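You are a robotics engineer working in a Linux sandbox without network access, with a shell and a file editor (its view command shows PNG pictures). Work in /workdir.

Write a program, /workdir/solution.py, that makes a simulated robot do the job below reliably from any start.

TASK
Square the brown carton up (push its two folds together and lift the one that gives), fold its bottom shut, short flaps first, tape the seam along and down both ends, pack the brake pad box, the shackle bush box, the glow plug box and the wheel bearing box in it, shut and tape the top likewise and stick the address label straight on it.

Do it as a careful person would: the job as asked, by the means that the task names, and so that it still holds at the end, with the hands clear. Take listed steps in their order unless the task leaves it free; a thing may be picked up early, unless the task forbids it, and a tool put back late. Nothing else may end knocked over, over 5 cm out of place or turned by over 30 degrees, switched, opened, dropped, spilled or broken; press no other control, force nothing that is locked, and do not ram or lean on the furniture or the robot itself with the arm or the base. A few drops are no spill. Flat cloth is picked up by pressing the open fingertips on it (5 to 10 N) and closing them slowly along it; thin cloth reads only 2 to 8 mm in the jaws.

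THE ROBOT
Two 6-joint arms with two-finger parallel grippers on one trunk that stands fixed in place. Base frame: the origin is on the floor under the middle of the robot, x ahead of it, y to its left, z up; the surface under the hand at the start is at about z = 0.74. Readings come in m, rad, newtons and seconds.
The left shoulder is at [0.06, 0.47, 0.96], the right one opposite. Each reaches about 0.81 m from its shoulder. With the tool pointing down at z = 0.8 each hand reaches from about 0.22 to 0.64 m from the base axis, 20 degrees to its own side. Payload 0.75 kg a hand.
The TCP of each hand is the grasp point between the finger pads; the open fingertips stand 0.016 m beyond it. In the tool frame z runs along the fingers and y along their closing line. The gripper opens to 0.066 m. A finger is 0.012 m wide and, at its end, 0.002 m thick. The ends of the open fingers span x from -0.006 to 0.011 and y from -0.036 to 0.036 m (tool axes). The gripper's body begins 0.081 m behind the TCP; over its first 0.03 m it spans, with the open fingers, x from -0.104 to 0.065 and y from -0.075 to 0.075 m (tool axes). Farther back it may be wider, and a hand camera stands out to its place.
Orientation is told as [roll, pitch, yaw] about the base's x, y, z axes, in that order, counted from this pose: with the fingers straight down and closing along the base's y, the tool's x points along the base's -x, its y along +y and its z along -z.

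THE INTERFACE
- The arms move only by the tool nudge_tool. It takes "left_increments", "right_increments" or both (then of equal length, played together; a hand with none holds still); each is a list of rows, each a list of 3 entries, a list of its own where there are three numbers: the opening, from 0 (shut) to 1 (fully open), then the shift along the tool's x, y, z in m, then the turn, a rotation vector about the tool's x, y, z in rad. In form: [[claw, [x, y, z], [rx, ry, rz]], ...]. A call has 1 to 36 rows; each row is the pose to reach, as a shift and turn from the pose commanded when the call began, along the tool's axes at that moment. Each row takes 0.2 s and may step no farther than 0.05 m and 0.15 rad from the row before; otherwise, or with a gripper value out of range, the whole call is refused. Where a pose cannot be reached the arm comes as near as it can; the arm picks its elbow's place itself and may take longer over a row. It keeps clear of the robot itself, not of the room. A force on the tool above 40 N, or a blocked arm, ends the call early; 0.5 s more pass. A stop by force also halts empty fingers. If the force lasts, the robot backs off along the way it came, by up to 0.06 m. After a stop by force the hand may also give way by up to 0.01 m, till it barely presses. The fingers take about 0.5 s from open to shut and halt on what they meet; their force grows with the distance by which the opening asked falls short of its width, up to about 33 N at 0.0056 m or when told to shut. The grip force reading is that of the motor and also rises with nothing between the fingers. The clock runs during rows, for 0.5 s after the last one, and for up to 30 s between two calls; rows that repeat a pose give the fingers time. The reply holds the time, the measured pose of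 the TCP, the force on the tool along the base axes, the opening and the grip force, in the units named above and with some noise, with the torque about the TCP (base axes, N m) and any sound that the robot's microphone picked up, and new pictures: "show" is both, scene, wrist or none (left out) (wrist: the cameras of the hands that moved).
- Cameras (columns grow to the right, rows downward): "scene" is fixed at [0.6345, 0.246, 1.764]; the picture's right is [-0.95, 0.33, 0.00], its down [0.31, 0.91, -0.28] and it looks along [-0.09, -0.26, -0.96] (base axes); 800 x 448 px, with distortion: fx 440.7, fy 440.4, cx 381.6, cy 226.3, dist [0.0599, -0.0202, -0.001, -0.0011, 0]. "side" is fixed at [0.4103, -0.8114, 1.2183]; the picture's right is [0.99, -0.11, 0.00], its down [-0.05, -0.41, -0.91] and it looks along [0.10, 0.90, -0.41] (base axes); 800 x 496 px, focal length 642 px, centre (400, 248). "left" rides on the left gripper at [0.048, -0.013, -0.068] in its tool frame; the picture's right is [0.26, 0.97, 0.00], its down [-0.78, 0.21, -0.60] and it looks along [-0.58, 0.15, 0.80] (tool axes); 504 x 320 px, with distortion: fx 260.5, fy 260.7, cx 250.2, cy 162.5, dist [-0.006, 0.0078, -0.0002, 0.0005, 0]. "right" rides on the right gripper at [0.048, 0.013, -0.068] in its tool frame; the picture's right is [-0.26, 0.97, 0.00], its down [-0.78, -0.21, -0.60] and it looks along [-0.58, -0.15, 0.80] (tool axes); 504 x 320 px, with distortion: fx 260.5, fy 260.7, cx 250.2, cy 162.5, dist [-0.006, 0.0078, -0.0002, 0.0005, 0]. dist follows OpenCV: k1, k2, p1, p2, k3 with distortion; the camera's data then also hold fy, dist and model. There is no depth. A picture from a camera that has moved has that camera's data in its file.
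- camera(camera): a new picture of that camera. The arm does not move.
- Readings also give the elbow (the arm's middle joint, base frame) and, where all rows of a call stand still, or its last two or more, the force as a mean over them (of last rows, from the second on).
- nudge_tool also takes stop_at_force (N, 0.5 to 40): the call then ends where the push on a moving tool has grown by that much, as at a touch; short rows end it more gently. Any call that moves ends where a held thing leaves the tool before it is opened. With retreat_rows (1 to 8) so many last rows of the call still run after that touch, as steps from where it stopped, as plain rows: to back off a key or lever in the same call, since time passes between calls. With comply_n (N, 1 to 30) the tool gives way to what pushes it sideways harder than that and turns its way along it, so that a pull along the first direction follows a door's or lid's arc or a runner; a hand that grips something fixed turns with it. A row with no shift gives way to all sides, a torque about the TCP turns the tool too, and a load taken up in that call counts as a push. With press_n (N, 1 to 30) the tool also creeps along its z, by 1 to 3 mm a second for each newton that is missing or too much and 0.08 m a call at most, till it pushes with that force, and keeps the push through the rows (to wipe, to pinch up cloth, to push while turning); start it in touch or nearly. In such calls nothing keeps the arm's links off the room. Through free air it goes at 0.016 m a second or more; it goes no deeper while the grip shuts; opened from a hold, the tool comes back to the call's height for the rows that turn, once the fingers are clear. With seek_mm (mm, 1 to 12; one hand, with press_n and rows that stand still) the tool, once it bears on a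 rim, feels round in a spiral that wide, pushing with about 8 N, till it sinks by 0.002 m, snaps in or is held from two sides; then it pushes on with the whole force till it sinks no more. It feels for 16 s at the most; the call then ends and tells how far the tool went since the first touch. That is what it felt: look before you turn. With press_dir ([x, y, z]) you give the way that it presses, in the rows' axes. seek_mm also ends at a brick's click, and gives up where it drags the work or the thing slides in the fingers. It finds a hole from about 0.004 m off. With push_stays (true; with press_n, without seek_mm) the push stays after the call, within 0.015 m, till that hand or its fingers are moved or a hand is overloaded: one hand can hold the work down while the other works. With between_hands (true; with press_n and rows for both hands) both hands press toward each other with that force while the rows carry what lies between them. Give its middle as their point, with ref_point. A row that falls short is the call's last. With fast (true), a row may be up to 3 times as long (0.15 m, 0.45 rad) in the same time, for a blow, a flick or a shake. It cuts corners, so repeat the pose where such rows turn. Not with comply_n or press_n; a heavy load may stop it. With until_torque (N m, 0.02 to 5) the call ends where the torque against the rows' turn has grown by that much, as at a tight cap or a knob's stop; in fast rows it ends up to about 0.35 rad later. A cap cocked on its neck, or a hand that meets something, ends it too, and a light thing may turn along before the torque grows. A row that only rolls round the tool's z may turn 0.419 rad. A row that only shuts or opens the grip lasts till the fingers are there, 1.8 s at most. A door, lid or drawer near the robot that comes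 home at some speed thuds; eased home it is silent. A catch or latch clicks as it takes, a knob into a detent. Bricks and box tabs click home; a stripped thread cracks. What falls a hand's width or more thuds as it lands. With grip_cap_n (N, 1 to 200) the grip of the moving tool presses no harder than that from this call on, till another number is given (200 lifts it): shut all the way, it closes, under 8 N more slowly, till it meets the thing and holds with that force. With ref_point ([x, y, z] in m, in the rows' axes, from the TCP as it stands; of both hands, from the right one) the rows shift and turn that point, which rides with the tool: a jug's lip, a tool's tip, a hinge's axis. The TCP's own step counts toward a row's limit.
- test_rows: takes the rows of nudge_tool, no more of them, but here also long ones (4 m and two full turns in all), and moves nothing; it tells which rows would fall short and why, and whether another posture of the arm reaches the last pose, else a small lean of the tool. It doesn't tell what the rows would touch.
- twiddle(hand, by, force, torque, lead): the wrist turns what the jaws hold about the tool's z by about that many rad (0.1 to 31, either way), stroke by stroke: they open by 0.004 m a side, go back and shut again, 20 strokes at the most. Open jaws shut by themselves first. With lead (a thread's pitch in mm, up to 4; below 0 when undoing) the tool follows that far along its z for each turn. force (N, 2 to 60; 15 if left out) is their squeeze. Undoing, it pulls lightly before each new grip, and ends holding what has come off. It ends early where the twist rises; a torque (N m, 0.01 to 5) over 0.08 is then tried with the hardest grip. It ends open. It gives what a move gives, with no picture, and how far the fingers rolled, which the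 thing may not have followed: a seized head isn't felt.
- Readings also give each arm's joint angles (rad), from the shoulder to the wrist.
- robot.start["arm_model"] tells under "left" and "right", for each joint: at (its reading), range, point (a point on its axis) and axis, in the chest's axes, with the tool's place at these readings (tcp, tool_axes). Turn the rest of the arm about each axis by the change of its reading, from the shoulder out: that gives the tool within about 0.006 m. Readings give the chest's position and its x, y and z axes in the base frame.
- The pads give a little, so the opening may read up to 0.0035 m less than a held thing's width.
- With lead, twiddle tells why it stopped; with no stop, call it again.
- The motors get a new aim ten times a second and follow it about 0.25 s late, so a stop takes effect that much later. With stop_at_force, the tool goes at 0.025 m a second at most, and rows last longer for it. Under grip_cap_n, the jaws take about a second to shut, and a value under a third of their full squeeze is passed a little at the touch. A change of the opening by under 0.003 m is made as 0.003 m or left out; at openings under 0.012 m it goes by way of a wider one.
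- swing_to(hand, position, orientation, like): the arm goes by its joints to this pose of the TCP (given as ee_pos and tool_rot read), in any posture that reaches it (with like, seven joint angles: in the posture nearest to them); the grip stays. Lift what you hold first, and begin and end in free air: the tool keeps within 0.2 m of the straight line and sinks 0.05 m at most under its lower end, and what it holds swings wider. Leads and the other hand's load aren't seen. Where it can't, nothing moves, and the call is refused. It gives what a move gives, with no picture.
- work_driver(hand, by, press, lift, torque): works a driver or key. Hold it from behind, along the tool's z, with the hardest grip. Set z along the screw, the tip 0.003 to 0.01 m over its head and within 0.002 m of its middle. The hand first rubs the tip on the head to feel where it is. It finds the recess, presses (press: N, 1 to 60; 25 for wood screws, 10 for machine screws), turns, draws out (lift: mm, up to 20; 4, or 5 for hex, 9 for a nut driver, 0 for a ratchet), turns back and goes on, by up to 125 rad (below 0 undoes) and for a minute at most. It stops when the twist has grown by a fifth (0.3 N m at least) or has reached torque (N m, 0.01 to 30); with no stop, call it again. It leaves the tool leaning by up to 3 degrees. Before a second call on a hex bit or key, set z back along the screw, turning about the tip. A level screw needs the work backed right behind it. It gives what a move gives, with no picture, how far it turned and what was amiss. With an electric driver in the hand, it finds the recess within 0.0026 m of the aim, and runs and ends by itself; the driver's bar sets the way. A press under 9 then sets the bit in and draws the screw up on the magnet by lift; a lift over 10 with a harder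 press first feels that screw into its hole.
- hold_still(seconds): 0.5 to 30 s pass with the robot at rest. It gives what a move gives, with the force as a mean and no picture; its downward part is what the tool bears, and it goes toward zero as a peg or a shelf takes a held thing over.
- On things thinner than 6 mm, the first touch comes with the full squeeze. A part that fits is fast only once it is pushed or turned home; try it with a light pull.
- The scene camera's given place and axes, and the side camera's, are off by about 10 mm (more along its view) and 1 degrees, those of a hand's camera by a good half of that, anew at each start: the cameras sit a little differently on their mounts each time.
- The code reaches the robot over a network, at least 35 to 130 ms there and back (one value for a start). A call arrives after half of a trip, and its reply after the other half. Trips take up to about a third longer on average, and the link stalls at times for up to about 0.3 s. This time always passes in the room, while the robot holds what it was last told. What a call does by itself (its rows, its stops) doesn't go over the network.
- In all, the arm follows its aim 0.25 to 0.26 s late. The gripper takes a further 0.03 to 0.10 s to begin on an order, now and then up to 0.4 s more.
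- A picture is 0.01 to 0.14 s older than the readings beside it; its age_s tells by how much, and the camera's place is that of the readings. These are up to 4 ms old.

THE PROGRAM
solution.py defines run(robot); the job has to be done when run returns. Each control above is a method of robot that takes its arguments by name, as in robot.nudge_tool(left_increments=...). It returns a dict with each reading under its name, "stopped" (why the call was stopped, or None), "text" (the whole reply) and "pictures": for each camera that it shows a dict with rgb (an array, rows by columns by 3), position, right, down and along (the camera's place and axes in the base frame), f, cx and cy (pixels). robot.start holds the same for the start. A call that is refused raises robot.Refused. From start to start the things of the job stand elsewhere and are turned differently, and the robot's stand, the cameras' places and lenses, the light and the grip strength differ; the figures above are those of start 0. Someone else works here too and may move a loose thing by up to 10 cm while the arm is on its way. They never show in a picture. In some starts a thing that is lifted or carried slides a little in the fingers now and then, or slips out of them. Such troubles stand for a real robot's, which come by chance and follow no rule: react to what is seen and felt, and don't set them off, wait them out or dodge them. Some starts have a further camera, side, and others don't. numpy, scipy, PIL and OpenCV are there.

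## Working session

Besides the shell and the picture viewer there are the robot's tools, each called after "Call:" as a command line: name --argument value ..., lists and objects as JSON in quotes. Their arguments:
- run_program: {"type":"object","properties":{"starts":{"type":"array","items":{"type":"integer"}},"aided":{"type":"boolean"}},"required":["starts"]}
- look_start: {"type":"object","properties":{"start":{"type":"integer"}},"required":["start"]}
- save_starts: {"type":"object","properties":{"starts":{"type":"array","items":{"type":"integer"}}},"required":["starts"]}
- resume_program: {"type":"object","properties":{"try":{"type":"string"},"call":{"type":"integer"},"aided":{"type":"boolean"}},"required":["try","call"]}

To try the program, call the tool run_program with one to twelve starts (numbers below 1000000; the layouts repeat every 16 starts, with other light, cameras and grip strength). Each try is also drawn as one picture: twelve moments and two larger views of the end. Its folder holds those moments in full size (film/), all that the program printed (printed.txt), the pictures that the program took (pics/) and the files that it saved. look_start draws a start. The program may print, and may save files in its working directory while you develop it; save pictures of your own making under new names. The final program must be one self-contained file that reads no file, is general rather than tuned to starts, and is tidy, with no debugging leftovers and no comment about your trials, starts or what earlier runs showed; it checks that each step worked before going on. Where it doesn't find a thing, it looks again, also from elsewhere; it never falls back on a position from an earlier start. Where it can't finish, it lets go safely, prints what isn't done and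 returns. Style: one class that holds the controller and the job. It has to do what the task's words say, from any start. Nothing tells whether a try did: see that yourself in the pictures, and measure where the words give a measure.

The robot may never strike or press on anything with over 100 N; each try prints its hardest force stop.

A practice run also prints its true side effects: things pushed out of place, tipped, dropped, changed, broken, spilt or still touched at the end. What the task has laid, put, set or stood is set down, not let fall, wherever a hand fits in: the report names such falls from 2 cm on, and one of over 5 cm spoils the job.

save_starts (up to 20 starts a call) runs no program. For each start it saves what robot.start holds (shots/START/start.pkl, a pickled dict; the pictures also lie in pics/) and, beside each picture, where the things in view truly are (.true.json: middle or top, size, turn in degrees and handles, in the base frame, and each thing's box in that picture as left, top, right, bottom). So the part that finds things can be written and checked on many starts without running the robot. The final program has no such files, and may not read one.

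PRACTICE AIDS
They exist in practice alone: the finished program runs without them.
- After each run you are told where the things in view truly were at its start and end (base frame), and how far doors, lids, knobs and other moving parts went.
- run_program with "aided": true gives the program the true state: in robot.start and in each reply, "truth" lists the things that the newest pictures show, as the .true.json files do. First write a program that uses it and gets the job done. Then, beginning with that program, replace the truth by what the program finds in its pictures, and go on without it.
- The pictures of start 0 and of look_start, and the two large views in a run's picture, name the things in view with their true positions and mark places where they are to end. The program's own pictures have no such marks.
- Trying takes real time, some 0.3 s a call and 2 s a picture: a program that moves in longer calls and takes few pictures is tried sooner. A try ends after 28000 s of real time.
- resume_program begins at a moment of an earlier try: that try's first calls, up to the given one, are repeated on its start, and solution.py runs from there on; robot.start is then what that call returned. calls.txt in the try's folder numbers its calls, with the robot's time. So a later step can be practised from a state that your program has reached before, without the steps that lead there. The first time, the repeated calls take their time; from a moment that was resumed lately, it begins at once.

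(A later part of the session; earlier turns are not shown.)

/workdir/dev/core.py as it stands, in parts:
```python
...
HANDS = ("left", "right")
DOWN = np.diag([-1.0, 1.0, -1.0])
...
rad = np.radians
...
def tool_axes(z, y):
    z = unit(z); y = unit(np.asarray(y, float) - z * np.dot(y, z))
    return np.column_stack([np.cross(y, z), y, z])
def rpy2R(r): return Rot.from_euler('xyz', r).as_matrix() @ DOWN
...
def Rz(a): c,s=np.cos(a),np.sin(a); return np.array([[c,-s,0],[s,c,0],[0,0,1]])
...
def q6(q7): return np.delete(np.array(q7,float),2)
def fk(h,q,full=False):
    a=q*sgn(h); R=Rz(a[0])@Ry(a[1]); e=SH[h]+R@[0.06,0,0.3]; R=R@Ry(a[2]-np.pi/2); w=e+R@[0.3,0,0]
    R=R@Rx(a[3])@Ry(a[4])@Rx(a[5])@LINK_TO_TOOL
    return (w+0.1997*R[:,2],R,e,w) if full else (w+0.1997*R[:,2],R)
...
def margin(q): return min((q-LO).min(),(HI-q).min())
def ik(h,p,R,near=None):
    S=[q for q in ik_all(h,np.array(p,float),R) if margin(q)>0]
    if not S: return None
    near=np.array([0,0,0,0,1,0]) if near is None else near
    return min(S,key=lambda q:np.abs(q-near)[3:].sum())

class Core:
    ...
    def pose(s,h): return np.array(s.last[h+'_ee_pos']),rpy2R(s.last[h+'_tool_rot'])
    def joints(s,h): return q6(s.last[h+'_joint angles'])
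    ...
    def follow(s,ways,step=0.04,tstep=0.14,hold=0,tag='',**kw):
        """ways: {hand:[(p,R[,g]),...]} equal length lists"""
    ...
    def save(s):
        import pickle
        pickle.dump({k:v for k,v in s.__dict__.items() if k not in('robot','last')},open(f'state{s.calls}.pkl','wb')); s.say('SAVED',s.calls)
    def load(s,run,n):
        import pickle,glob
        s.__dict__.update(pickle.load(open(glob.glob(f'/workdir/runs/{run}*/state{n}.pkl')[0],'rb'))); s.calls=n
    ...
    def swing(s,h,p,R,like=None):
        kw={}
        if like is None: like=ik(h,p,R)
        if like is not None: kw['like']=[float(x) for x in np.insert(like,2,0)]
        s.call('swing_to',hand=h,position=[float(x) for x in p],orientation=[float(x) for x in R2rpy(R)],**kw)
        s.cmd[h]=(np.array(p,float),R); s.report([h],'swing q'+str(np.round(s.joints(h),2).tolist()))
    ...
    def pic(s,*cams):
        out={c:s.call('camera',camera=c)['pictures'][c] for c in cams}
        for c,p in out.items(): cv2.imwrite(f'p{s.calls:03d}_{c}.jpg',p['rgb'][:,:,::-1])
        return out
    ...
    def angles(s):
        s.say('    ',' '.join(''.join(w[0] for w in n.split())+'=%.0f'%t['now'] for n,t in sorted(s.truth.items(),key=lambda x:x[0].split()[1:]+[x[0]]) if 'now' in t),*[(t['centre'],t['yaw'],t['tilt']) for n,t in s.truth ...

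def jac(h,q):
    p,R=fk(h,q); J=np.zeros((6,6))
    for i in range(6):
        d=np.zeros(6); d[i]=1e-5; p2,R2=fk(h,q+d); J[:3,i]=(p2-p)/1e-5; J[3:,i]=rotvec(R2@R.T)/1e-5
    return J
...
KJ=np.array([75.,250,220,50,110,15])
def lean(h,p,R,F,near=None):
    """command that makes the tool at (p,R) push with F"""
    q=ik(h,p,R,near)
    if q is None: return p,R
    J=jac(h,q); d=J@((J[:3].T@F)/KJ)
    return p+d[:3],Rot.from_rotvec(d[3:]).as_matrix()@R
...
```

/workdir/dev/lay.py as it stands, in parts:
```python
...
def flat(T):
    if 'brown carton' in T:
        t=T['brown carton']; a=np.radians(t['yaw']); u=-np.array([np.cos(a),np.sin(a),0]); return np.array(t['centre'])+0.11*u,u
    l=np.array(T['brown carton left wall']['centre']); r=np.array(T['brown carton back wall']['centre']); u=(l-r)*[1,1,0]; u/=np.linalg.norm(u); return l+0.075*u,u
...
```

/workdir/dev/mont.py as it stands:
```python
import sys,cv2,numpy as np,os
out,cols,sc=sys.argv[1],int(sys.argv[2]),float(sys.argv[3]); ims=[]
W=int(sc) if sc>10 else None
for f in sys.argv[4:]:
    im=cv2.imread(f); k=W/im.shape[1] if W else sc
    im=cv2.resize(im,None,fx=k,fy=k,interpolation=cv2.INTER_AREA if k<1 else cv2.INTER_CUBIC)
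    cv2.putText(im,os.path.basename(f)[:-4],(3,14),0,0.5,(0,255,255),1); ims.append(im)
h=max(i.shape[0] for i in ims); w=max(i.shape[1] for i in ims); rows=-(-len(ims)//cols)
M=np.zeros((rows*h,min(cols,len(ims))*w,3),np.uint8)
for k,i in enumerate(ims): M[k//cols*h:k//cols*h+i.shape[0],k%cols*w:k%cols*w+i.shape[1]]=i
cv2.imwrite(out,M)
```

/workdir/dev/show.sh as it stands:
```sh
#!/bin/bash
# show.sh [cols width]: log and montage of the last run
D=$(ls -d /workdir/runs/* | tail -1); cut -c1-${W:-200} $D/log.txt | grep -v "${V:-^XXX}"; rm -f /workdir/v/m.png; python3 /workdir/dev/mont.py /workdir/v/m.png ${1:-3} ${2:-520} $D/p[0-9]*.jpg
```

Call:
resume_program --try "028_start12" --call 7 --aided true

```text
start 12: the program ran to its end; ended at 79 s after 18 calls; force stops 0; side effects: none; picture: runs/029_start12/film.png
truly, at the start (base frame, m): brown carton middle [0.455, -0.025, 0.742], turned -90.0 degrees; brake pad box middle [0.33, 0.177, 0.759], turned -94.0 degrees; brown carton inside top [0.41, -0.025, 0.818], turned -90.0 degrees; shackle bush box middle [0.678, 0.224, 0.76], turned 68.0 degrees; glow plug box middle [0.415, 0.177, 0.752], turned -91.0 degrees; wheel bearing box middle [0.542, 0.268, 0.751], turned 94.0 degrees; address label middle [0.39, 0.317, 0.815], turned -90.0 degrees; brown carton front bottom flap middle [0.366, -0.025, 0.742], turned to 0.0 degrees (shut 90.0, open 0.0); brown carton left bottom flap middle [0.37, 0.01, 0.748], turned to 0.0 degrees (shut 90.0, open 0.0); brown carton back bottom flap middle [0.366, -0.175, 0.751], turned to 0.0 degrees (shut 90.0, open 0.0); brown carton left wall middle [0.455, 0.01, 0.748], turned to 2.0 degrees (shut 90.0, open 0.0); brown carton back wall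 middle [0.455, -0.175, 0.751], turned to 178.0 degrees (shut 90.0, open 0.0); brown carton right bottom flap middle [0.37, -0.21, 0.744], turned to -0.0 degrees (shut 90.0, open 0.0); brown carton right wall middle [0.455, -0.21, 0.744], turned to 2.0 degrees (shut 90.0, open 0.0); brown carton left top flap middle [0.54, 0.01, 0.748], turned to 0.0 degrees (shut 90.0, open 0.0); brown carton front top flap middle [0.544, -0.025, 0.742], turned to 0.0 degrees (shut 90.0, open 0.0)
truly, at the end (base frame, m): brown carton middle [0.466, -0.027, 0.742], turned -90.0 degrees; brake pad box middle [0.33, 0.177, 0.759], turned -94.0 degrees; brown carton inside top [0.421, -0.027, 0.818], turned -90.0 degrees; shackle bush box middle [0.678, 0.224, 0.76], turned 68.0 degrees; glow plug box middle [0.415, 0.177, 0.752], turned -91.0 degrees; wheel bearing box middle [0.542, 0.268, 0.751], turned 94.0 degrees; address label middle [0.39, 0.317, 0.815], turned -90.0 degrees; brown carton left wall middle [0.465, 0.015, 0.777], turned to 24.6 degrees (shut 90.0, open 0.0); red tape gun middle [0.459, -0.381, 0.769], turned 2.0 degrees; brown carton right wall middle [0.466, -0.207, 0.773], turned to 24.6 degrees (shut 90.0, open 0.0); brown carton left bottom flap middle [0.381, 0.015, 0.777], turned to 0.0 degrees (shut 90.0, open 0.0); brown carton right bottom flap middle [0.381, -0.206, 0.773], turned to -0.0 degrees (shut 90.0, open 0.0); brown carton left top flap middle [0.55, 0.015, 0.777], turned to 0.0 degrees (shut 90.0, open 0.0); brown carton back wall middle [0.466, -0.164, 0.808], turned to 155.4 degrees (shut 90.0, open 0.0); brown carton right top flap middle [0.551, -0.206, 0.773], turned to -0.0 degrees (shut 90.0, open 0.0); brown carton front bottom flap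 middle [0.377, -0.028, 0.742], turned to 0.1 degrees (shut 90.0, open 0.0)
truly, parts that move: brown carton front bottom flap turns from 90 (shut) to 0 (open) degrees: 0 at the start, 0 to 0.1 on the way, 0.1 at the end; brown carton left bottom flap turns from 90 (shut) to 0 (open) degrees: 0 at the start, 0 to 0 on the way, 0 at the end; brown carton back bottom flap turns from 90 (shut) to 0 (open) degrees: 0 at the start, 0 to 0 on the way, 0 at the end; brown carton left wall turns from 90 (shut) to 0 (open) degrees: 2 at the start, 2 to 61.9 on the way, 24.6 at the end; brown carton back wall turns from 90 (shut) to 0 (open) degrees: 178 at the start, 118.1 to 178 on the way, 155.4 at the end; brown carton right bottom flap turns from 90 (shut) to 0 (open) degrees: -0 at the start, -0 to -0 on the way, -0 at the end; brown carton right wall turns from 90 (shut) to 0 (open) degrees: 2 at the start, 2 to 61.9 on the way, 24.6 at the end; brown carton left top flap turns from 90 (shut) to 0 (open) degrees: 0 at the start, 0 to 0 on the way, 0 at the end
```

```bash
/workdir/dev/show.sh 4 400
```

```text
8 t18 back from 44 l:[0.45, 0.101, 0.756] e[4, 4, 2] F[-5, 6, 4] o0.0000 r:[0.44, -0.301, 0.775] e[1, 7, 3] F[1, 0, 2] o0.0000
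TH back from 44 12.7
10 t20 44 l:[0.45, 0.1, 0.755] e[4, 4, 2] F[-5, 6, 4] o0.0000 r:[0.439, -0.263, 0.848] e[0, -13, -6] F[0, -6, -2] o0.0000
TH 44 39.5
13 t44 back from 44 after 20 s l:[0.45, 0.1, 0.756] e[4, 3, 2] F[-3, 4, 5] o0.0000 r:[0.438, -0.302, 0.776] e[-1, 6, 4] F[1, 0, 2] o0.0000
TH back from 44 after 20 s 13.1
15 t47 62 l:[0.45, 0.102, 0.755] e[4, 2, 4] F[1, 3, 7] o0.0000 r:[0.442, -0.221, 0.882] e[2, -8, 0] F[-5, -5, -1] o0.0000
TH 62 61.9
17 t51 back l:[0.451, 0.1, 0.755] e[5, 1, 4] F[1, 0, 4] o0.0000 r:[0.44, -0.3, 0.774] e[1, 7, 3] F[1, 0, 2] o0.0000
TH back 19.8
SAVED 19
20 t54 62 l:[0.451, 0.1, 0.755] e[4, 0, 4] F[2, 1, 4] o0.0000 r:[0.441, -0.22, 0.882] e[1, -7, -1] F[-4, -5, 0] o0.0000
TH 62 61.0
23 t78 back l:[0.451, 0.1, 0.755] e[4, 0, 4] F[1, 0, 5] o0.0000 r:[0.44, -0.3, 0.776] e[1, 7, 4] F[0, 1, 2] o0.0000
TH back 24.6
SAVED 25
```

```bash
cd /workdir; cat > solution.py <<'E'
import sys; sys.path.insert(0,'/workdir/dev')
from steps import *
def run(robot):
    b=Core(robot); b.load('029',25); LF,u,v=b.flat(); H1=LF-0.22*u+0.0035*Z
    def look(*c): b.pic(*(c or ('side',))); b.angles()
    pl,Rl=b.pose('left'); pr,Rr=b.pose('right')
    b.follow({'left':[(pl+0.012*u,Rl),(pl+0.012*u+0.07*Z,Rl)],'right':[(pr-0.015*u,Rr),(pr-0.025*u+0.1*Z,Rr)]},step=0.02)
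    e=lambda th:-u*np.cos(rad(th))+Z*np.sin(rad(th))
    RR=tool_axes(-Z*np.cos(rad(22))+u*np.sin(rad(22)),u); A=np.array([0.005,-0.026,0.002])
    def right(th,d=0*Z,F=0*Z): return (*lean('right',H1+0.15*e(th)-0.0035*u+d-RR@A,RR,F),0.75)
    def left(th,off=0.004):
        tl=rad(max(20,th-40)); R=tool_axes(-Z*np.cos(tl)-u*np.sin(tl),v)
        return (LF+0.0035*Z+0.06*e(th)+(0.0035+off)*e(th+90)-R@np.array([0,0,0.016]),R,0)
    b.swing('left',*left(25,0.06)[:2])
    b.follow({'left':[left(25,0.04),left(25,0.004)],'right':[right(25,0.04*Z-0.02*u),right(25,-0.015*u+0.003*Z)]},step=0.02,hold=1); look()
    ths=(30,40,50,60)
    b.follow({'left':[left(t,0.002) for t in ths],'right':[right(t,0.003*Z,3*u) for t in ths]},step=0.012,hold=1); look()
    ths=(70,80,88)
    b.follow({'left':[left(t,0.002) for t in ths],'right':[right(t,0.003*Z,3*u) for t in ths]},step=0.012,hold=1); look()
    b.follow({'right':[right(88,-0.004*Z,2*u-12*Z)]},step=0.005,hold=1); look(); b.save()
    b.follow({'left':[left(90,0.03)]},step=0.01,hold=1); look('side','left'); b.save()
E
```

```text
(no output)
```

Call:
resume_program --try "029_start12" --call 25 --aided true

```text
start 12: the program ran to its end; ended at 97 s after 13 calls; force stops 0; side effects: none; picture: runs/030_start12/film.png
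truly, at the start (base frame, m): brown carton middle [0.455, -0.025, 0.742], turned -90.0 degrees; brake pad box middle [0.33, 0.177, 0.759], turned -94.0 degrees; brown carton inside top [0.41, -0.025, 0.818], turned -90.0 degrees; shackle bush box middle [0.678, 0.224, 0.76], turned 68.0 degrees; glow plug box middle [0.415, 0.177, 0.752], turned -91.0 degrees; wheel bearing box middle [0.542, 0.268, 0.751], turned 94.0 degrees; address label middle [0.39, 0.317, 0.815], turned -90.0 degrees; brown carton front bottom flap middle [0.366, -0.025, 0.742], turned to 0.0 degrees (shut 90.0, open 0.0); brown carton left bottom flap middle [0.37, 0.01, 0.748], turned to 0.0 degrees (shut 90.0, open 0.0); brown carton back bottom flap middle [0.366, -0.175, 0.751], turned to 0.0 degrees (shut 90.0, open 0.0); brown carton left wall middle [0.455, 0.01, 0.748], turned to 2.0 degrees (shut 90.0, open 0.0); brown carton back wall middle [0.455, -0.175, 0.751], turned to 178.0 degrees (shut 90.0, open 0.0); brown carton right bottom flap middle [0.37, -0.21, 0.744], turned to -0.0 degrees (shut 90.0, open 0.0); brown carton right wall middle [0.455, -0.21, 0.744], turned to 2.0 degrees (shut 90.0, open 0.0); brown carton left top flap middle [0.54, 0.01, 0.748], turned to 0.0 degrees (shut 90.0, open 0.0); brown carton front top flap middle [0.544, -0.025, 0.742], turned to 0.0 degrees (shut 90.0, open 0.0)
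truly, at the end (base frame, m): brown carton middle [0.465, -0.026, 0.742], turned -90.0 degrees; brake pad box middle [0.33, 0.177, 0.759], turned -94.0 degrees; brown carton inside top [0.42, -0.027, 0.818], turned -90.0 degrees; shackle bush box middle [0.678, 0.224, 0.76], turned 68.0 degrees; glow plug box middle [0.415, 0.177, 0.752], turned -91.0 degrees; wheel bearing box middle [0.542, 0.268, 0.751], turned 94.0 degrees; address label middle [0.39, 0.317, 0.815], turned -90.0 degrees; brown carton back wall middle [0.466, -0.169, 0.793], turned to 161.4 degrees (shut 90.0, open 0.0); brown carton left wall middle [0.465, 0.013, 0.769], turned to 18.6 degrees (shut 90.0, open 0.0); brown carton back top flap middle [0.554, -0.168, 0.793], turned to 0.0 degrees (shut 90.0, open 0.0); brown carton back bottom flap middle [0.377, -0.169, 0.793], turned to 0.0 degrees (shut 90.0, open 0.0); brown carton left bottom flap middle [0.38, 0.013, 0.769], turned to 0.0 degrees (shut 90.0, open 0.0); brown carton left top flap middle [0.549, 0.014, 0.769], turned to 0.0 degrees (shut 90.0, open 0.0); brown carton right wall middle [0.466, -0.208, 0.766], turned to 18.6 degrees (shut 90.0, open 0.0); brown carton right top flap middle [0.551, -0.208, 0.766], turned to -0.0 degrees (shut 90.0, open 0.0); brown carton right bottom flap middle [0.381, -0.209, 0.766], turned to -0.0 degrees (shut 90.0, open 0.0)
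truly, parts that move: brown carton front bottom flap turns from 90 (shut) to 0 (open) degrees: 0 at the start, 0 to 0.1 on the way, 0.1 at the end; brown carton left bottom flap turns from 90 (shut) to 0 (open) degrees: 0 at the start, 0 to 0 on the way, 0 at the end; brown carton back bottom flap turns from 90 (shut) to 0 (open) degrees: 0 at the start, 0 to 0 on the way, 0 at the end; brown carton left wall turns from 90 (shut) to 0 (open) degrees: 2 at the start, 2 to 61.9 on the way, 18.6 at the end; brown carton back wall turns from 90 (shut) to 0 (open) degrees: 178 at the start, 118.1 to 178 on the way, 161.4 at the end; brown carton right bottom flap turns from 90 (shut) to 0 (open) degrees: -0 at the start, -0 to -0 on the way, -0 at the end; brown carton right wall turns from 90 (shut) to 0 (open) degrees: 2 at the start, 2 to 61.9 on the way, 18.6 at the end; brown carton left top flap turns from 90 (shut) to 0 (open) degrees: 0 at the start, 0 to 0 on the way, 0 at the end
```

```bash
/workdir/dev/show.sh 3 520
```

```text
26 t81  l:[0.446, 0.112, 0.812] e[-5, 0, -13] F[0, 0, -3] o0.0000 r:[0.435, -0.322, 0.868] e[-6, 3, -8] F[0, 0, -3] o0.0000
27 t84 swing q[0.69, 0.77, 1.19, 0.32, 1.0, -1.01] l:[0.464, 0.067, 0.83] e[-2, 6, -11] F[-7, 6, 0] o0.0000
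28 t87  l:[0.462, 0.044, 0.78] e[-4, 7, -10] F[-5, 6, 2] o0.0000 r:[0.472, -0.266, 0.827] e[1, 2, 5] F[0, 0, 2] o0.0493
     fbf=0 lbf=0 ftf=0 ltf=0 rtf=-0 bw=158 lw=22 rw=22 ([0.466, -0.027, 0.742], -90.0, 0)
30 t91  l:[0.458, 0.067, 0.79] e[-8, 3, -23] F[6, -7, -3] o0.0000 r:[0.464, -0.186, 0.882] e[-3, -2, -8] F[-1, 0, -3] o0.0493
     bbf=0 fbf=0 lbf=0 btf=0 ftf=0 ltf=0 bw=161 lw=19 rw=19 ([0.465, -0.026, 0.742], -90.0, 0)
32 t93  l:[0.46, 0.099, 0.798] e[-6, 1, -17] F[2, -2, -2] o0.0000 r:[0.464, -0.116, 0.909] e[-2, -2, 0] F[-6, -5, -1] o0.0493
     bbf=0 fbf=0 lbf=0 btf=0 ftf=0 ltf=0 bw=161 lw=19 rw=19 ([0.465, -0.026, 0.742], -90.0, 0)
34 t95  r:[0.463, -0.119, 0.888] e[1, 4, 6] F[0, 0, 2] o0.0493
     bbf=0 fbf=0 lbf=0 btf=0 ftf=0 ltf=0 bw=161 lw=19 rw=19 ([0.465, -0.026, 0.742], -90.0, 0)
SAVED 35
36 t97  l:[0.459, 0.131, 0.795] e[-7, 2, -18] F[6, -3, -4] o0.0000
     bbf=0 lbf=0 rbf=-0 btf=0 ltf=0 rtf=-0 bw=161 lw=19 rw=19 ([0.465, -0.026, 0.742], -90.0, 0)
SAVED 38
```

View /workdir/v/m.png

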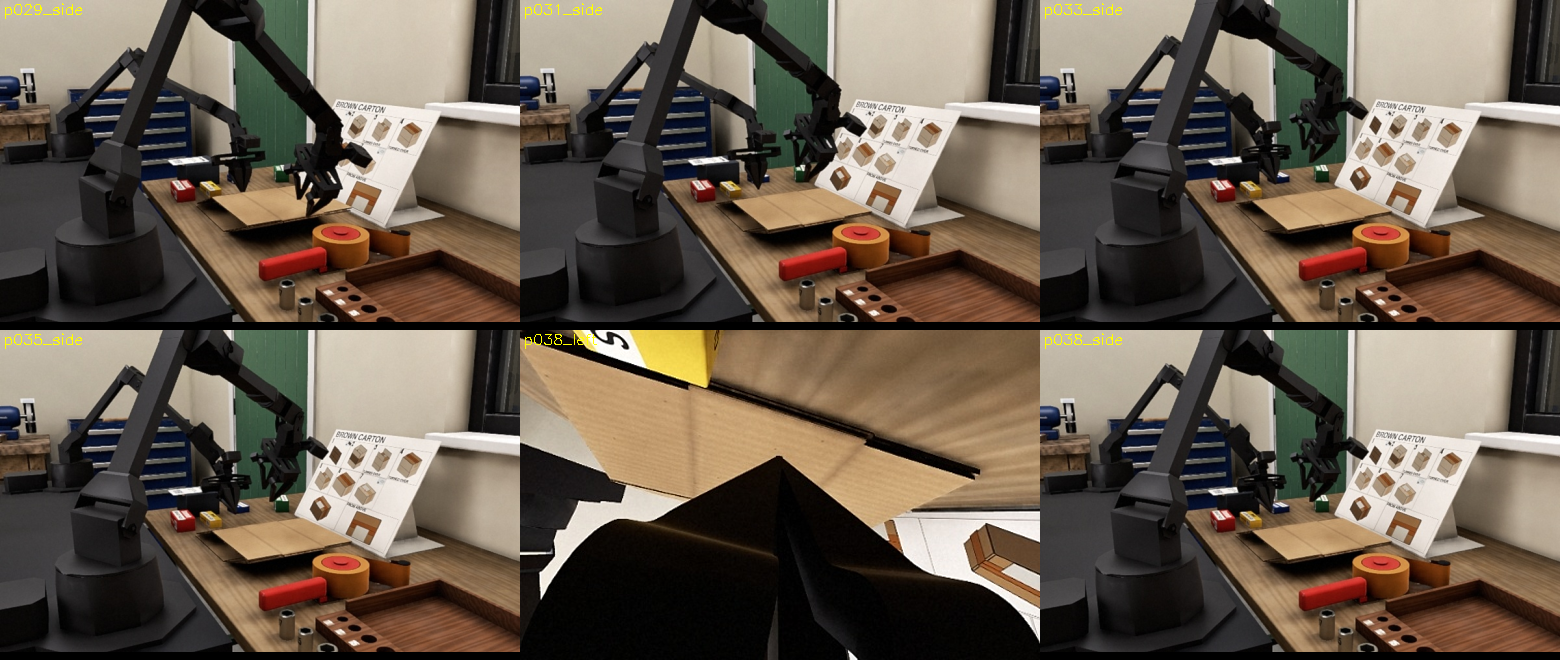

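```bash
cd /workdir; cat > solution.py <<'E'
import sys; sys.path.insert(0,'/workdir/dev')
from steps import *
import pickle
def run(robot):
    b=Core(robot); rng=np.random.default_rng(1); out=[]
    for k in range(70):
        w={}
        for h,s in (('left',1),('right',-1)):
            while True:
                big=k%4==0
                if big:
                    p=np.array([rng.uniform(0.3,0.55),s*rng.uniform(0.13,0.35),rng.uniform(0.92,1.1)])
                    R=Rot.from_rotvec([s*rng.uniform(-0.9,0.1),rng.uniform(-0.6,0.2),0]).as_matrix()@Rz(rng.uniform(-1,1))@DOWN
                else:
                    a=(0.03,0.01,0.004)[k%4-1]
                    p=b.cmd[h][0]+rng.normal(size=3)*a; R=Rot.from_rotvec(rng.normal(size=3)*a*3).as_matrix()@b.cmd[h][1]
                q=ik(h,p,R,b.joints(h))
                if q is not None and q[4]>0.35 and margin(q)>0.15 and q[2]>0.6 and s*p[1]>0.11 and p[2]>0.9: break
            w[h]=[(p,R)]
        c0=dict(b.cmd); b.follow(w,hold=k%2*2)
        out.append((c0,dict(b.cmd),k%2*2,{k:v for k,v in b.last.items() if k not in('pictures',)}))
    pickle.dump(out,open('cal.pkl','wb'))
E
```

```text
(no output)
```

Call:
run_program --starts '[3,21]' --aided true

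```text
start 3: the program ran to its end; ended at 105 s after 70 calls; force stops 0; side effects: none; picture: runs/031_start3/film.png
truly, at the start (base frame, m): brown carton middle [0.374, -0.037, 0.742], turned -79.0 degrees; brake pad box middle [0.333, 0.178, 0.759], turned -92.0 degrees; brown carton inside top [0.33, -0.045, 0.818], turned -79.0 degrees; shackle bush box middle [0.56, 0.306, 0.76], turned 6.0 degrees; glow plug box middle [0.422, 0.184, 0.752], turned -77.0 degrees; wheel bearing box middle [0.589, 0.129, 0.751], turned -116.0 degrees; address label middle [0.334, 0.323, 0.815], turned -87.0 degrees; brown carton left wall middle [0.367, -0.002, 0.748], turned to 2.0 degrees (shut 90.0, open 0.0); brown carton left bottom flap middle [0.284, -0.019, 0.748], turned to 0.0 degrees (shut 90.0, open 0.0); brown carton front bottom flap middle [0.287, -0.054, 0.742], turned to 0.0 degrees (shut 90.0, open 0.0); brown carton back wall middle [0.403, -0.184, 0.751], turned to 178.0 degrees (shut 90.0, open 0.0); brown carton back bottom flap middle [0.316, -0.201, 0.751], turned to 0.0 degrees (shut 90.0, open 0.0); brown carton left top flap middle [0.45, 0.015, 0.748], turned to 0.0 degrees (shut 90.0, open 0.0); brown carton front top flap middle [0.461, -0.019, 0.742], turned to 0.0 degrees (shut 90.0, open 0.0); brown carton back top flap middle [0.49, -0.166, 0.751], turned to 0.0 degrees (shut 90.0, open 0.0); label feeder middle [0.36, 0.324, 0.777], turned -87.0 degrees
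truly, at the end (base frame, m): brown carton middle [0.374, -0.037, 0.742], turned -79.0 degrees; brake pad box middle [0.333, 0.178, 0.759], turned -92.0 degrees; brown carton inside top [0.33, -0.045, 0.818], turned -79.0 degrees; shackle bush box middle [0.56, 0.306, 0.76], turned 6.0 degrees; glow plug box middle [0.422, 0.184, 0.752], turned -77.0 degrees; wheel bearing box middle [0.589, 0.129, 0.751], turned -116.0 degrees; address label middle [0.334, 0.323, 0.815], turned -87.0 degrees; red tape gun middle [0.459, -0.381, 0.769], turned 2.0 degrees; brown carton right top flap middle [0.493, -0.201, 0.744], turned to -0.0 degrees (shut 90.0, open 0.0); brown carton back top flap middle [0.49, -0.166, 0.751], turned to 0.0 degrees (shut 90.0, open 0.0); brown carton right wall middle [0.41, -0.218, 0.744], turned to 2.0 degrees (shut 90.0, open 0.0); leaflet middle [0.761, -0.17, 0.873], turned -97.0 degrees; brown carton back wall middle [0.403, -0.184, 0.751], turned to 178.0 degrees (shut 90.0, open 0.0); label feeder middle [0.36, 0.324, 0.777], turned -87.0 degrees; brown carton back bottom flap middle [0.316, -0.201, 0.751], turned to 0.0 degrees (shut 90.0, open 0.0); seventeen millimetre socket middle [0.317, -0.479, 0.76], turned -90.0 degrees
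truly, parts that move: brown carton left wall turns from 90 (shut) to 0 (open) degrees: 2 at the start, 2 to 2 on the way, 2 at the end; brown carton left bottom flap turns from 90 (shut) to 0 (open) degrees: 0 at the start, 0 to 0 on the way, 0 at the end; brown carton front bottom flap turns from 90 (shut) to 0 (open) degrees: 0 at the start, 0 to 0 on the way, 0 at the end; brown carton back wall turns from 90 (shut) to 0 (open) degrees: 178 at the start, 178 to 178 on the way, 178 at the end; brown carton back bottom flap turns from 90 (shut) to 0 (open) degrees: 0 at the start, 0 to 0 on the way, 0 at the end; brown carton left top flap turns from 90 (shut) to 0 (open) degrees: 0 at the start, 0 to 0 on the way, 0 at the end; brown carton front top flap turns from 90 (shut) to 0 (open) degrees: 0 at the start, 0 to 0 on the way, 0 at the end; brown carton back top flap turns from 90 (shut) to 0 (open) degrees: 0 at the start, 0 to 0 on the way, 0 at the end

start 21: the program ran to its end; ended at 102 s after 70 calls; force stops 0; side effects: none; picture: runs/031_start21/film.png
truly, at the start (base frame, m): brown carton middle [0.382, -0.092, 0.742], turned -74.0 degrees; brake pad box middle [0.365, 0.124, 0.759], turned 99.0 degrees; brown carton inside top [0.339, -0.104, 0.818], turned -74.0 degrees; shackle bush box middle [0.538, 0.132, 0.76], turned -28.0 degrees; glow plug box middle [0.633, 0.224, 0.752], turned -169.0 degrees; wheel bearing box middle [0.31, 0.248, 0.751], turned -165.0 degrees; address label middle [0.43, 0.26, 0.815], turned -78.0 degrees; brown carton left bottom flap middle [0.291, -0.081, 0.748], turned to 0.0 degrees (shut 90.0, open 0.0); brown carton front bottom flap middle [0.296, -0.116, 0.742], turned to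 0.0 degrees (shut 90.0, open 0.0); brown carton left wall middle [0.372, -0.058, 0.748], turned to 2.0 degrees (shut 90.0, open 0.0); brown carton back bottom flap middle [0.337, -0.26, 0.751], turned to 0.0 degrees (shut 90.0, open 0.0); brown carton back wall middle [0.422, -0.236, 0.751], turned to 178.0 degrees (shut 90.0, open 0.0); label feeder middle [0.455, 0.266, 0.777], turned -78.0 degrees; brown carton right bottom flap middle [0.35, -0.293, 0.744], turned to -0.0 degrees (shut 90.0, open 0.0); brown carton left top flap middle [0.454, -0.035, 0.748], turned to 0.0 degrees (shut 90.0, open 0.0); brown carton front top flap middle [0.467, -0.068, 0.742], turned to 0.0 degrees (shut 90.0, open 0.0)
truly, at the end (base frame, m): brown carton middle [0.382, -0.092, 0.742], turned -74.0 degrees; brake pad box middle [0.365, 0.124, 0.759], turned 99.0 degrees; brown carton inside top [0.339, -0.104, 0.818], turned -74.0 degrees; shackle bush box middle [0.538, 0.132, 0.76], turned -28.0 degrees; glow plug box middle [0.633, 0.224, 0.752], turned -169.0 degrees; wheel bearing box middle [0.31, 0.248, 0.751], turned -165.0 degrees; address label middle [0.43, 0.26, 0.815], turned -78.0 degrees; brown carton right top flap middle [0.513, -0.247, 0.744], turned to -0.0 degrees (shut 90.0, open 0.0); brown carton back top flap middle [0.508, -0.213, 0.751], turned to 0.0 degrees (shut 90.0, open 0.0); red tape gun middle [0.459, -0.431, 0.769], turned 2.0 degrees; brown carton right wall middle [0.432, -0.27, 0.744], turned to 2.0 degrees (shut 90.0, open 0.0); brown carton back wall middle [0.422, -0.236, 0.751], turned to 178.0 degrees (shut 90.0, open 0.0); label feeder middle [0.455, 0.266, 0.777], turned -78.0 degrees; brown carton right bottom flap middle [0.35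, -0.293, 0.744], turned to -0.0 degrees (shut 90.0, open 0.0); brown carton back bottom flap middle [0.337, -0.26, 0.751], turned to 0.0 degrees (shut 90.0, open 0.0); leaflet middle [0.738, -0.078, 0.873], turned -97.0 degrees
truly, parts that move: brown carton left bottom flap turns from 90 (shut) to 0 (open) degrees: 0 at the start, 0 to 0 on the way, 0 at the end; brown carton front bottom flap turns from 90 (shut) to 0 (open) degrees: 0 at the start, 0 to 0 on the way, 0 at the end; brown carton left wall turns from 90 (shut) to 0 (open) degrees: 2 at the start, 2 to 2 on the way, 2 at the end; brown carton back bottom flap turns from 90 (shut) to 0 (open) degrees: 0 at the start, 0 to 0 on the way, 0 at the end; brown carton back wall turns from 90 (shut) to 0 (open) degrees: 178 at the start, 178 to 178 on the way, 178 at the end; brown carton right bottom flap turns from 90 (shut) to 0 (open) degrees: -0 at the start, -0 to -0 on the way, -0 at the end; brown carton left top flap turns from 90 (shut) to 0 (open) degrees: 0 at the start, 0 to 0 on the way, 0 at the end; brown carton front top flap turns from 90 (shut) to 0 (open) degrees: 0 at the start, 0 to 0 on the way, 0 at the end
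```

```bash
cd /workdir; cat > dev/plot.py <<'E'
import numpy as np,cv2
def scatter(x,y,c=None,title='',size=(260,220),yl=None):
    W,H=size; im=np.full((H,W,3),255,np.uint8); x=np.asarray(x,float); y=np.asarray(y,float)
    x0,x1=x.min(),x.max()+1e-9; y0,y1=yl or (y.min(),y.max()+1e-9)
    f=lambda a,b:(int(10+(a-x0)/(x1-x0)*(W-20)),int(H-15-(b-y0)/(y1-y0)*(H-35)))
    cv2.line(im,f(x0,0),f(x1,0),(180,180,180)); cv2.line(im,f(0,y0),f(0,y1),(180,180,180))
    for i in range(len(x)): cv2.circle(im,f(x[i],y[i]),2,[(0,0,255),(255,0,0),(0,160,0),(0,0,0)][0 if c is None else int(c[i])%4],-1)
    cv2.putText(im,f'{title} y[{y0:.3g},{y1:.3g}]',(2,12),0,0.38,(0,0,0)); cv2.putText(im,f'x[{x0:.3g},{x1:.3g}]',(2,H-3),0,0.38,(0,0,0)); return im
def sheet(ims,n):
    ims=ims+[ims[0]*0]*(-len(ims)%n); cv2.imwrite('/workdir/v/m.png',np.vstack([np.hstack(ims[i:i+n]) for i in range(0,len(ims),n)]))
E
cat > dev/fric.py <<'E'
import sys; sys.path.insert(0,'/workdir/dev')
from core import *; from plot import *; import pickle
ims=[]
for run in ('031_start3','031_start21'):
    D=pickle.load(open(f'/workdir/runs/{run}/cal.pkl','rb'))
    for h in HANDS:
        qm=np.array([q6(d[3][h+'_joint angles']) for d in D]); qc=np.array([ik(h,*d[1][h],near=q) for d,q in zip(D,qm)])
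        print(run,h,'fk err',np.abs([fk(h,q)[0]-d[3][h+'_ee_pos'] for q,d in zip(qm,D)]).max())
        e=(qc-qm)[1:]*1000; dq=np.diff(qc,axis=0)*1000
        for j in range(6): ims.append(scatter(np.clip(dq[:,j],-100,100),e[:,j],np.arange(1,70)%4,f'{h[0]}{j}'))
sheet(ims,6)
E
python3 dev/fric.py
```

```text
031_start3 left fk err 0.0009720531370311924
031_start3 right fk err 0.0008404713718468404
031_start21 left fk err 0.0008703833245761461
031_start21 right fk err 0.0008673493734130955
```

View /workdir/v/m.png

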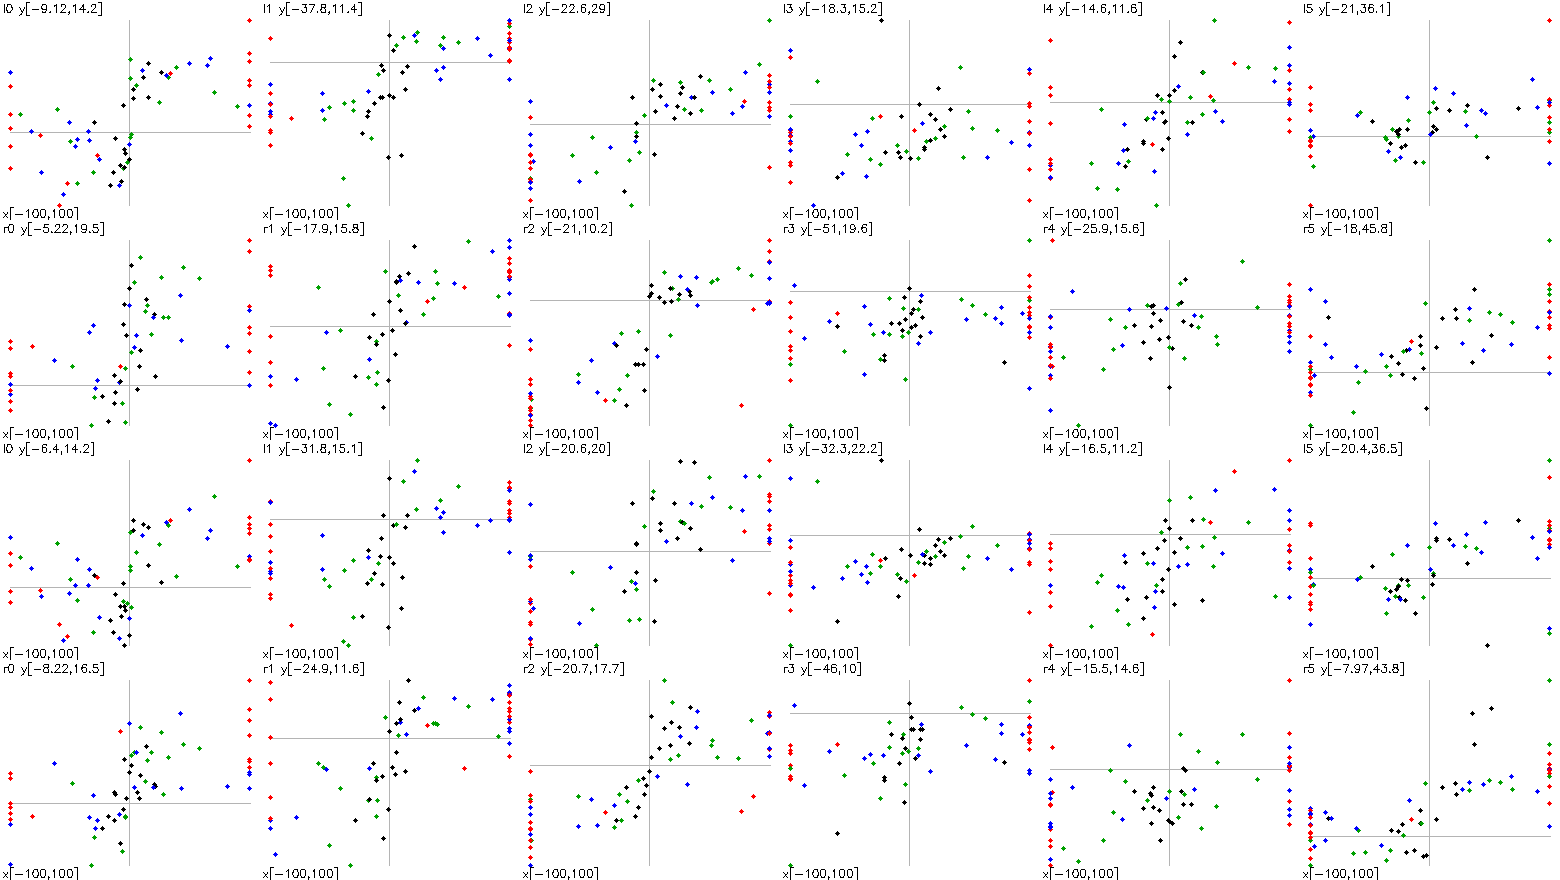

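```bash
cd /workdir; cat > dev/fric.py <<'E'
import sys; sys.path.insert(0,'/workdir/dev')
from core import *; from plot import *; import pickle
from scipy.optimize import least_squares
ims=[]
def grav(h,q):
    # joint torques of gravity for point masses at elbow, forearm, wrist, hand
    def U(q):
        p,R,e,w=fk(h,q,True); return 9.81*(0.9*e[2]+0.6*w[2]+0.9*(w+0.07*R[:,2])[2])
    return np.array([(U(q+1e-5*np.eye(6)[i])-U(q))/1e-5 for i in range(6)])
for run in ('031_start3','031_start21'):
    D=pickle.load(open(f'/workdir/runs/{run}/cal.pkl','rb'))
    for h in HANDS:
        qm=np.array([q6(d[3][h+'_joint angles']) for d in D]); qm=np.array([ik(h,np.array(d[3][h+'_ee_pos']),rpy2R(d[3][h+'_tool_rot']),near=q) for d,q in zip(D,qm)])
        tau=np.array([jac(h,q).T@np.r_[d[3][h+'_ft_force'],d[3][h+'_wrist_torque']] for d,q in zip(D,qm)])
        def cmds(x): return np.array([ik(h,d[1][h][0]+x[:3],d[1][h][1]@Rot.from_rotvec(x[3:6]).as_matrix(),near=q) for d,q in zip(D,qm)])
        def res(x): return ((cmds(x)-qm)*x[6:]+tau).ravel()
        r=least_squares(res,np.r_[np.zeros(6),KJ],loss='soft_l1',f_scale=0.1,x_scale=np.r_[np.ones(6)*0.01,KJ]); print(run,h,np.round(r.x[:6]*1000,1),np.round(r.x[6:]),np.round(res(r.x).reshape(-1,6).std(0),2))
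        qc=cmds(r.x); e=(qc-qm)*1000; G=np.array([grav(h,q) for q in qm]); dq=np.diff(qm,axis=0,prepend=qm[:1])*1000
        for j in range(6):
            ims.append(scatter(e[:,j],tau[:,j],np.arange(70)%4,f'{h[0]}{j}') if run=='031_start3' and h=='left' else scatter(G[:,j] if j in(1,2,3,4) else qm[:,j],e[:,j],np.where(abs(dq[:,j])<2,2,dq[:,j]>0),f'{h[0]}{j}'))
sheet(ims,6)
E
python3 dev/fric.py
```

```text
031_start3 left [ 2.  -1.2 -3.5  0.9 -3.7  6.5] [ 14. -12. 135.  -2. -35.   2.] [0.54 0.46 0.8  0.21 0.99 0.05]
031_start3 right [-1.2  0.3 -3.4  1.8  4.5 -2.2] [  3.   6. 155.  -5.   7.   2.] [0.56 0.55 0.62 0.28 0.9  0.06]
031_start21 left [ 3.5 -1.3 -3.8  5.1 -7.   5.1] [ 12. -18. 134.  -2. -21.   2.] [0.62 0.53 0.88 0.26 1.12 0.06]
031_start21 right [ 0.2 -2.5 -0.2 -0.8  1.7 -3.1] [ 25.  26. 131.  -7. -93.   3.] [0.54 0.48 0.63 0.24 0.86 0.06]
```

View /workdir/v/m.png

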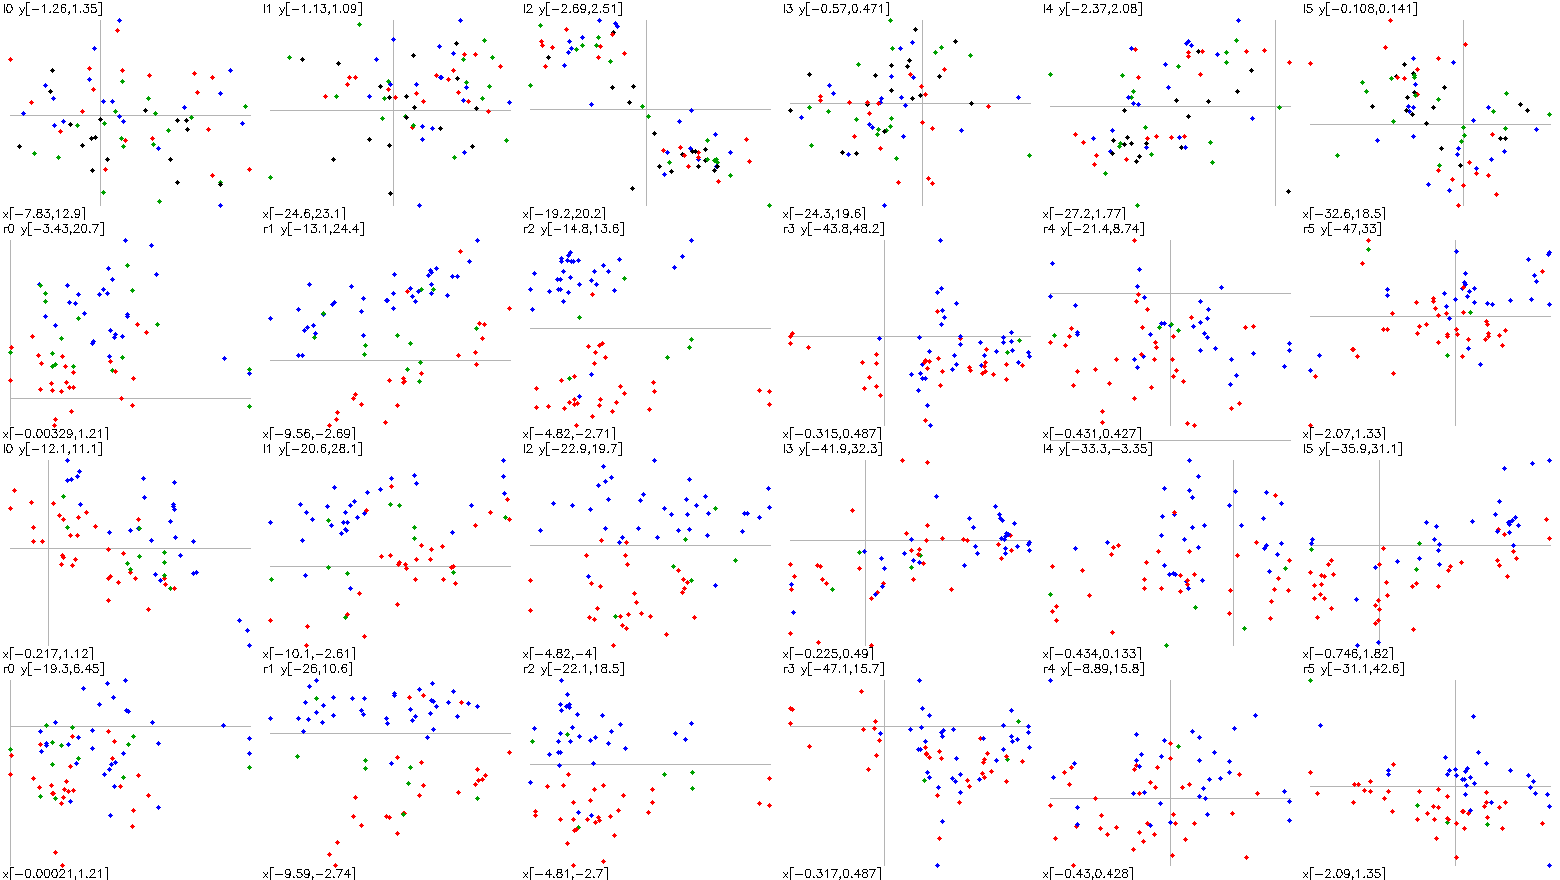

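```bash
cd /workdir; cat > dev/fric.py <<'E'
import sys; sys.path.insert(0,'/workdir/dev')
from core import *; from plot import *; import pickle
from scipy.optimize import least_squares
ims=[]
def grav(h,q):
    def U(q):
        p,R,e,w=fk(h,q,True); return 9.81*(0.9*e[2]+0.6*w[2]+0.9*(w+0.07*R[:,2])[2])
    return np.array([(U(q+1e-5*np.eye(6)[i])-U(q))/1e-5 for i in range(6)])
np.set_printoptions(suppress=True,linewidth=160)
for run in ('031_start3','031_start21'):
    D=pickle.load(open(f'/workdir/runs/{run}/cal.pkl','rb'))
    for h in HANDS:
        qm=np.array([q6(d[3][h+'_joint angles']) for d in D]); qm=np.array([ik(h,np.array(d[3][h+'_ee_pos']),rpy2R(d[3][h+'_tool_rot']),near=q) for d,q in zip(D,qm)])
        p0,R0=D[0][0][h]; G=np.array([grav(h,q) for q in qm]); dq=np.diff(qm,axis=0,prepend=qm[:1])*1000
        S=np.where(abs(dq)>4,np.sign(dq),0)
        def cmds(x):
            dR=Rot.from_rotvec(x[3:6]).as_matrix()@DOWN@R0.T
            return np.array([ik(h,p0+x[:3]+dR@(d[1][h][0]-p0),dR@d[1][h][1],near=q) for d,q in zip(D,qm)])
        def res(x,show=False):
            e=(cmds(x)-qm)*1000; out=[]
            for j in range(6):
                A=np.c_[S[:,j],S[:,j]*abs(G[:,j]),G[:,j]][S[:,j]!=0]; y=e[S[:,j]!=0,j]; c=np.linalg.lstsq(A,y,rcond=1e-3)[0]; out.append((y-A@c)/(1,1,1,3,2,3)[j])
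                if show: print('  ',j,np.round(c,2),round((y-A@c).std(),1))
            return np.concatenate(out)
        r=least_squares(res,np.zeros(6),loss='soft_l1',f_scale=2,x_scale=0.01); print(run,h,np.round(r.x[:6]*1000,1)); res(r.x,True)
        qc=cmds(r.x); e=(qc-qm)*1000
        for j in range(6): ims.append(scatter(G[:,j] if j in(1,2,3,4) else qm[:,j],e[:,j],np.where(abs(dq[:,j])<4,2,dq[:,j]>0),f'{h[0]}{j}'))
sheet(ims,6)
E
python3 dev/fric.py
```

```text
031_start3 left [ 0.4 -0.2  5.9  0.9  3.4 -0.4]
   0 [5.57 0.   0.  ] 3.0
   1 [7.8  0.31 1.87] 4.9
   2 [8.95 0.15 1.92] 5.6
   3 [ 1.    4.07 13.43] 4.2
   4 [3.64 1.05 8.63] 4.7
   5 [4.39 0.   0.  ] 6.1
031_start3 right [ 0.1  0.2 11.1  2.   0.6  7.4]
   0 [4.37 0.   0.  ] 3.1
   1 [1.2  1.38 2.37] 3.6
   2 [11.88 -0.78  2.19] 4.2
   3 [  7.15 -10.25  16.39] 7.6
   4 [ 2.52 -1.84  6.94] 3.7
   5 [7.98 0.   0.  ] 7.3
031_start21 left [ 0.7 -0.5  7.8  0.5 -3.5 -4.6]
   0 [4.11 0.   0.  ] 2.8
   1 [2.09 1.19 2.16] 5.4
   2 [9.77 0.03 2.83] 5.7
   3 [ 4.51 -3.09 13.99] 5.7
   4 [1.82 8.21 7.58] 3.8
   5 [7.17 0.   0.  ] 6.4
031_start21 right [0.8 0.8 7.7 1.2 1.8 5.2]
   0 [3.29 0.   0.  ] 2.9
   1 [-1.64  1.86  1.99] 4.5
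   2 [4.   1.11 2.49] 5.0
   3 [ 5.45 -3.6  15.17] 6.7
   4 [1.88 3.17 8.3 ] 4.2
   5 [7.45 0.   0.  ] 5.6
```

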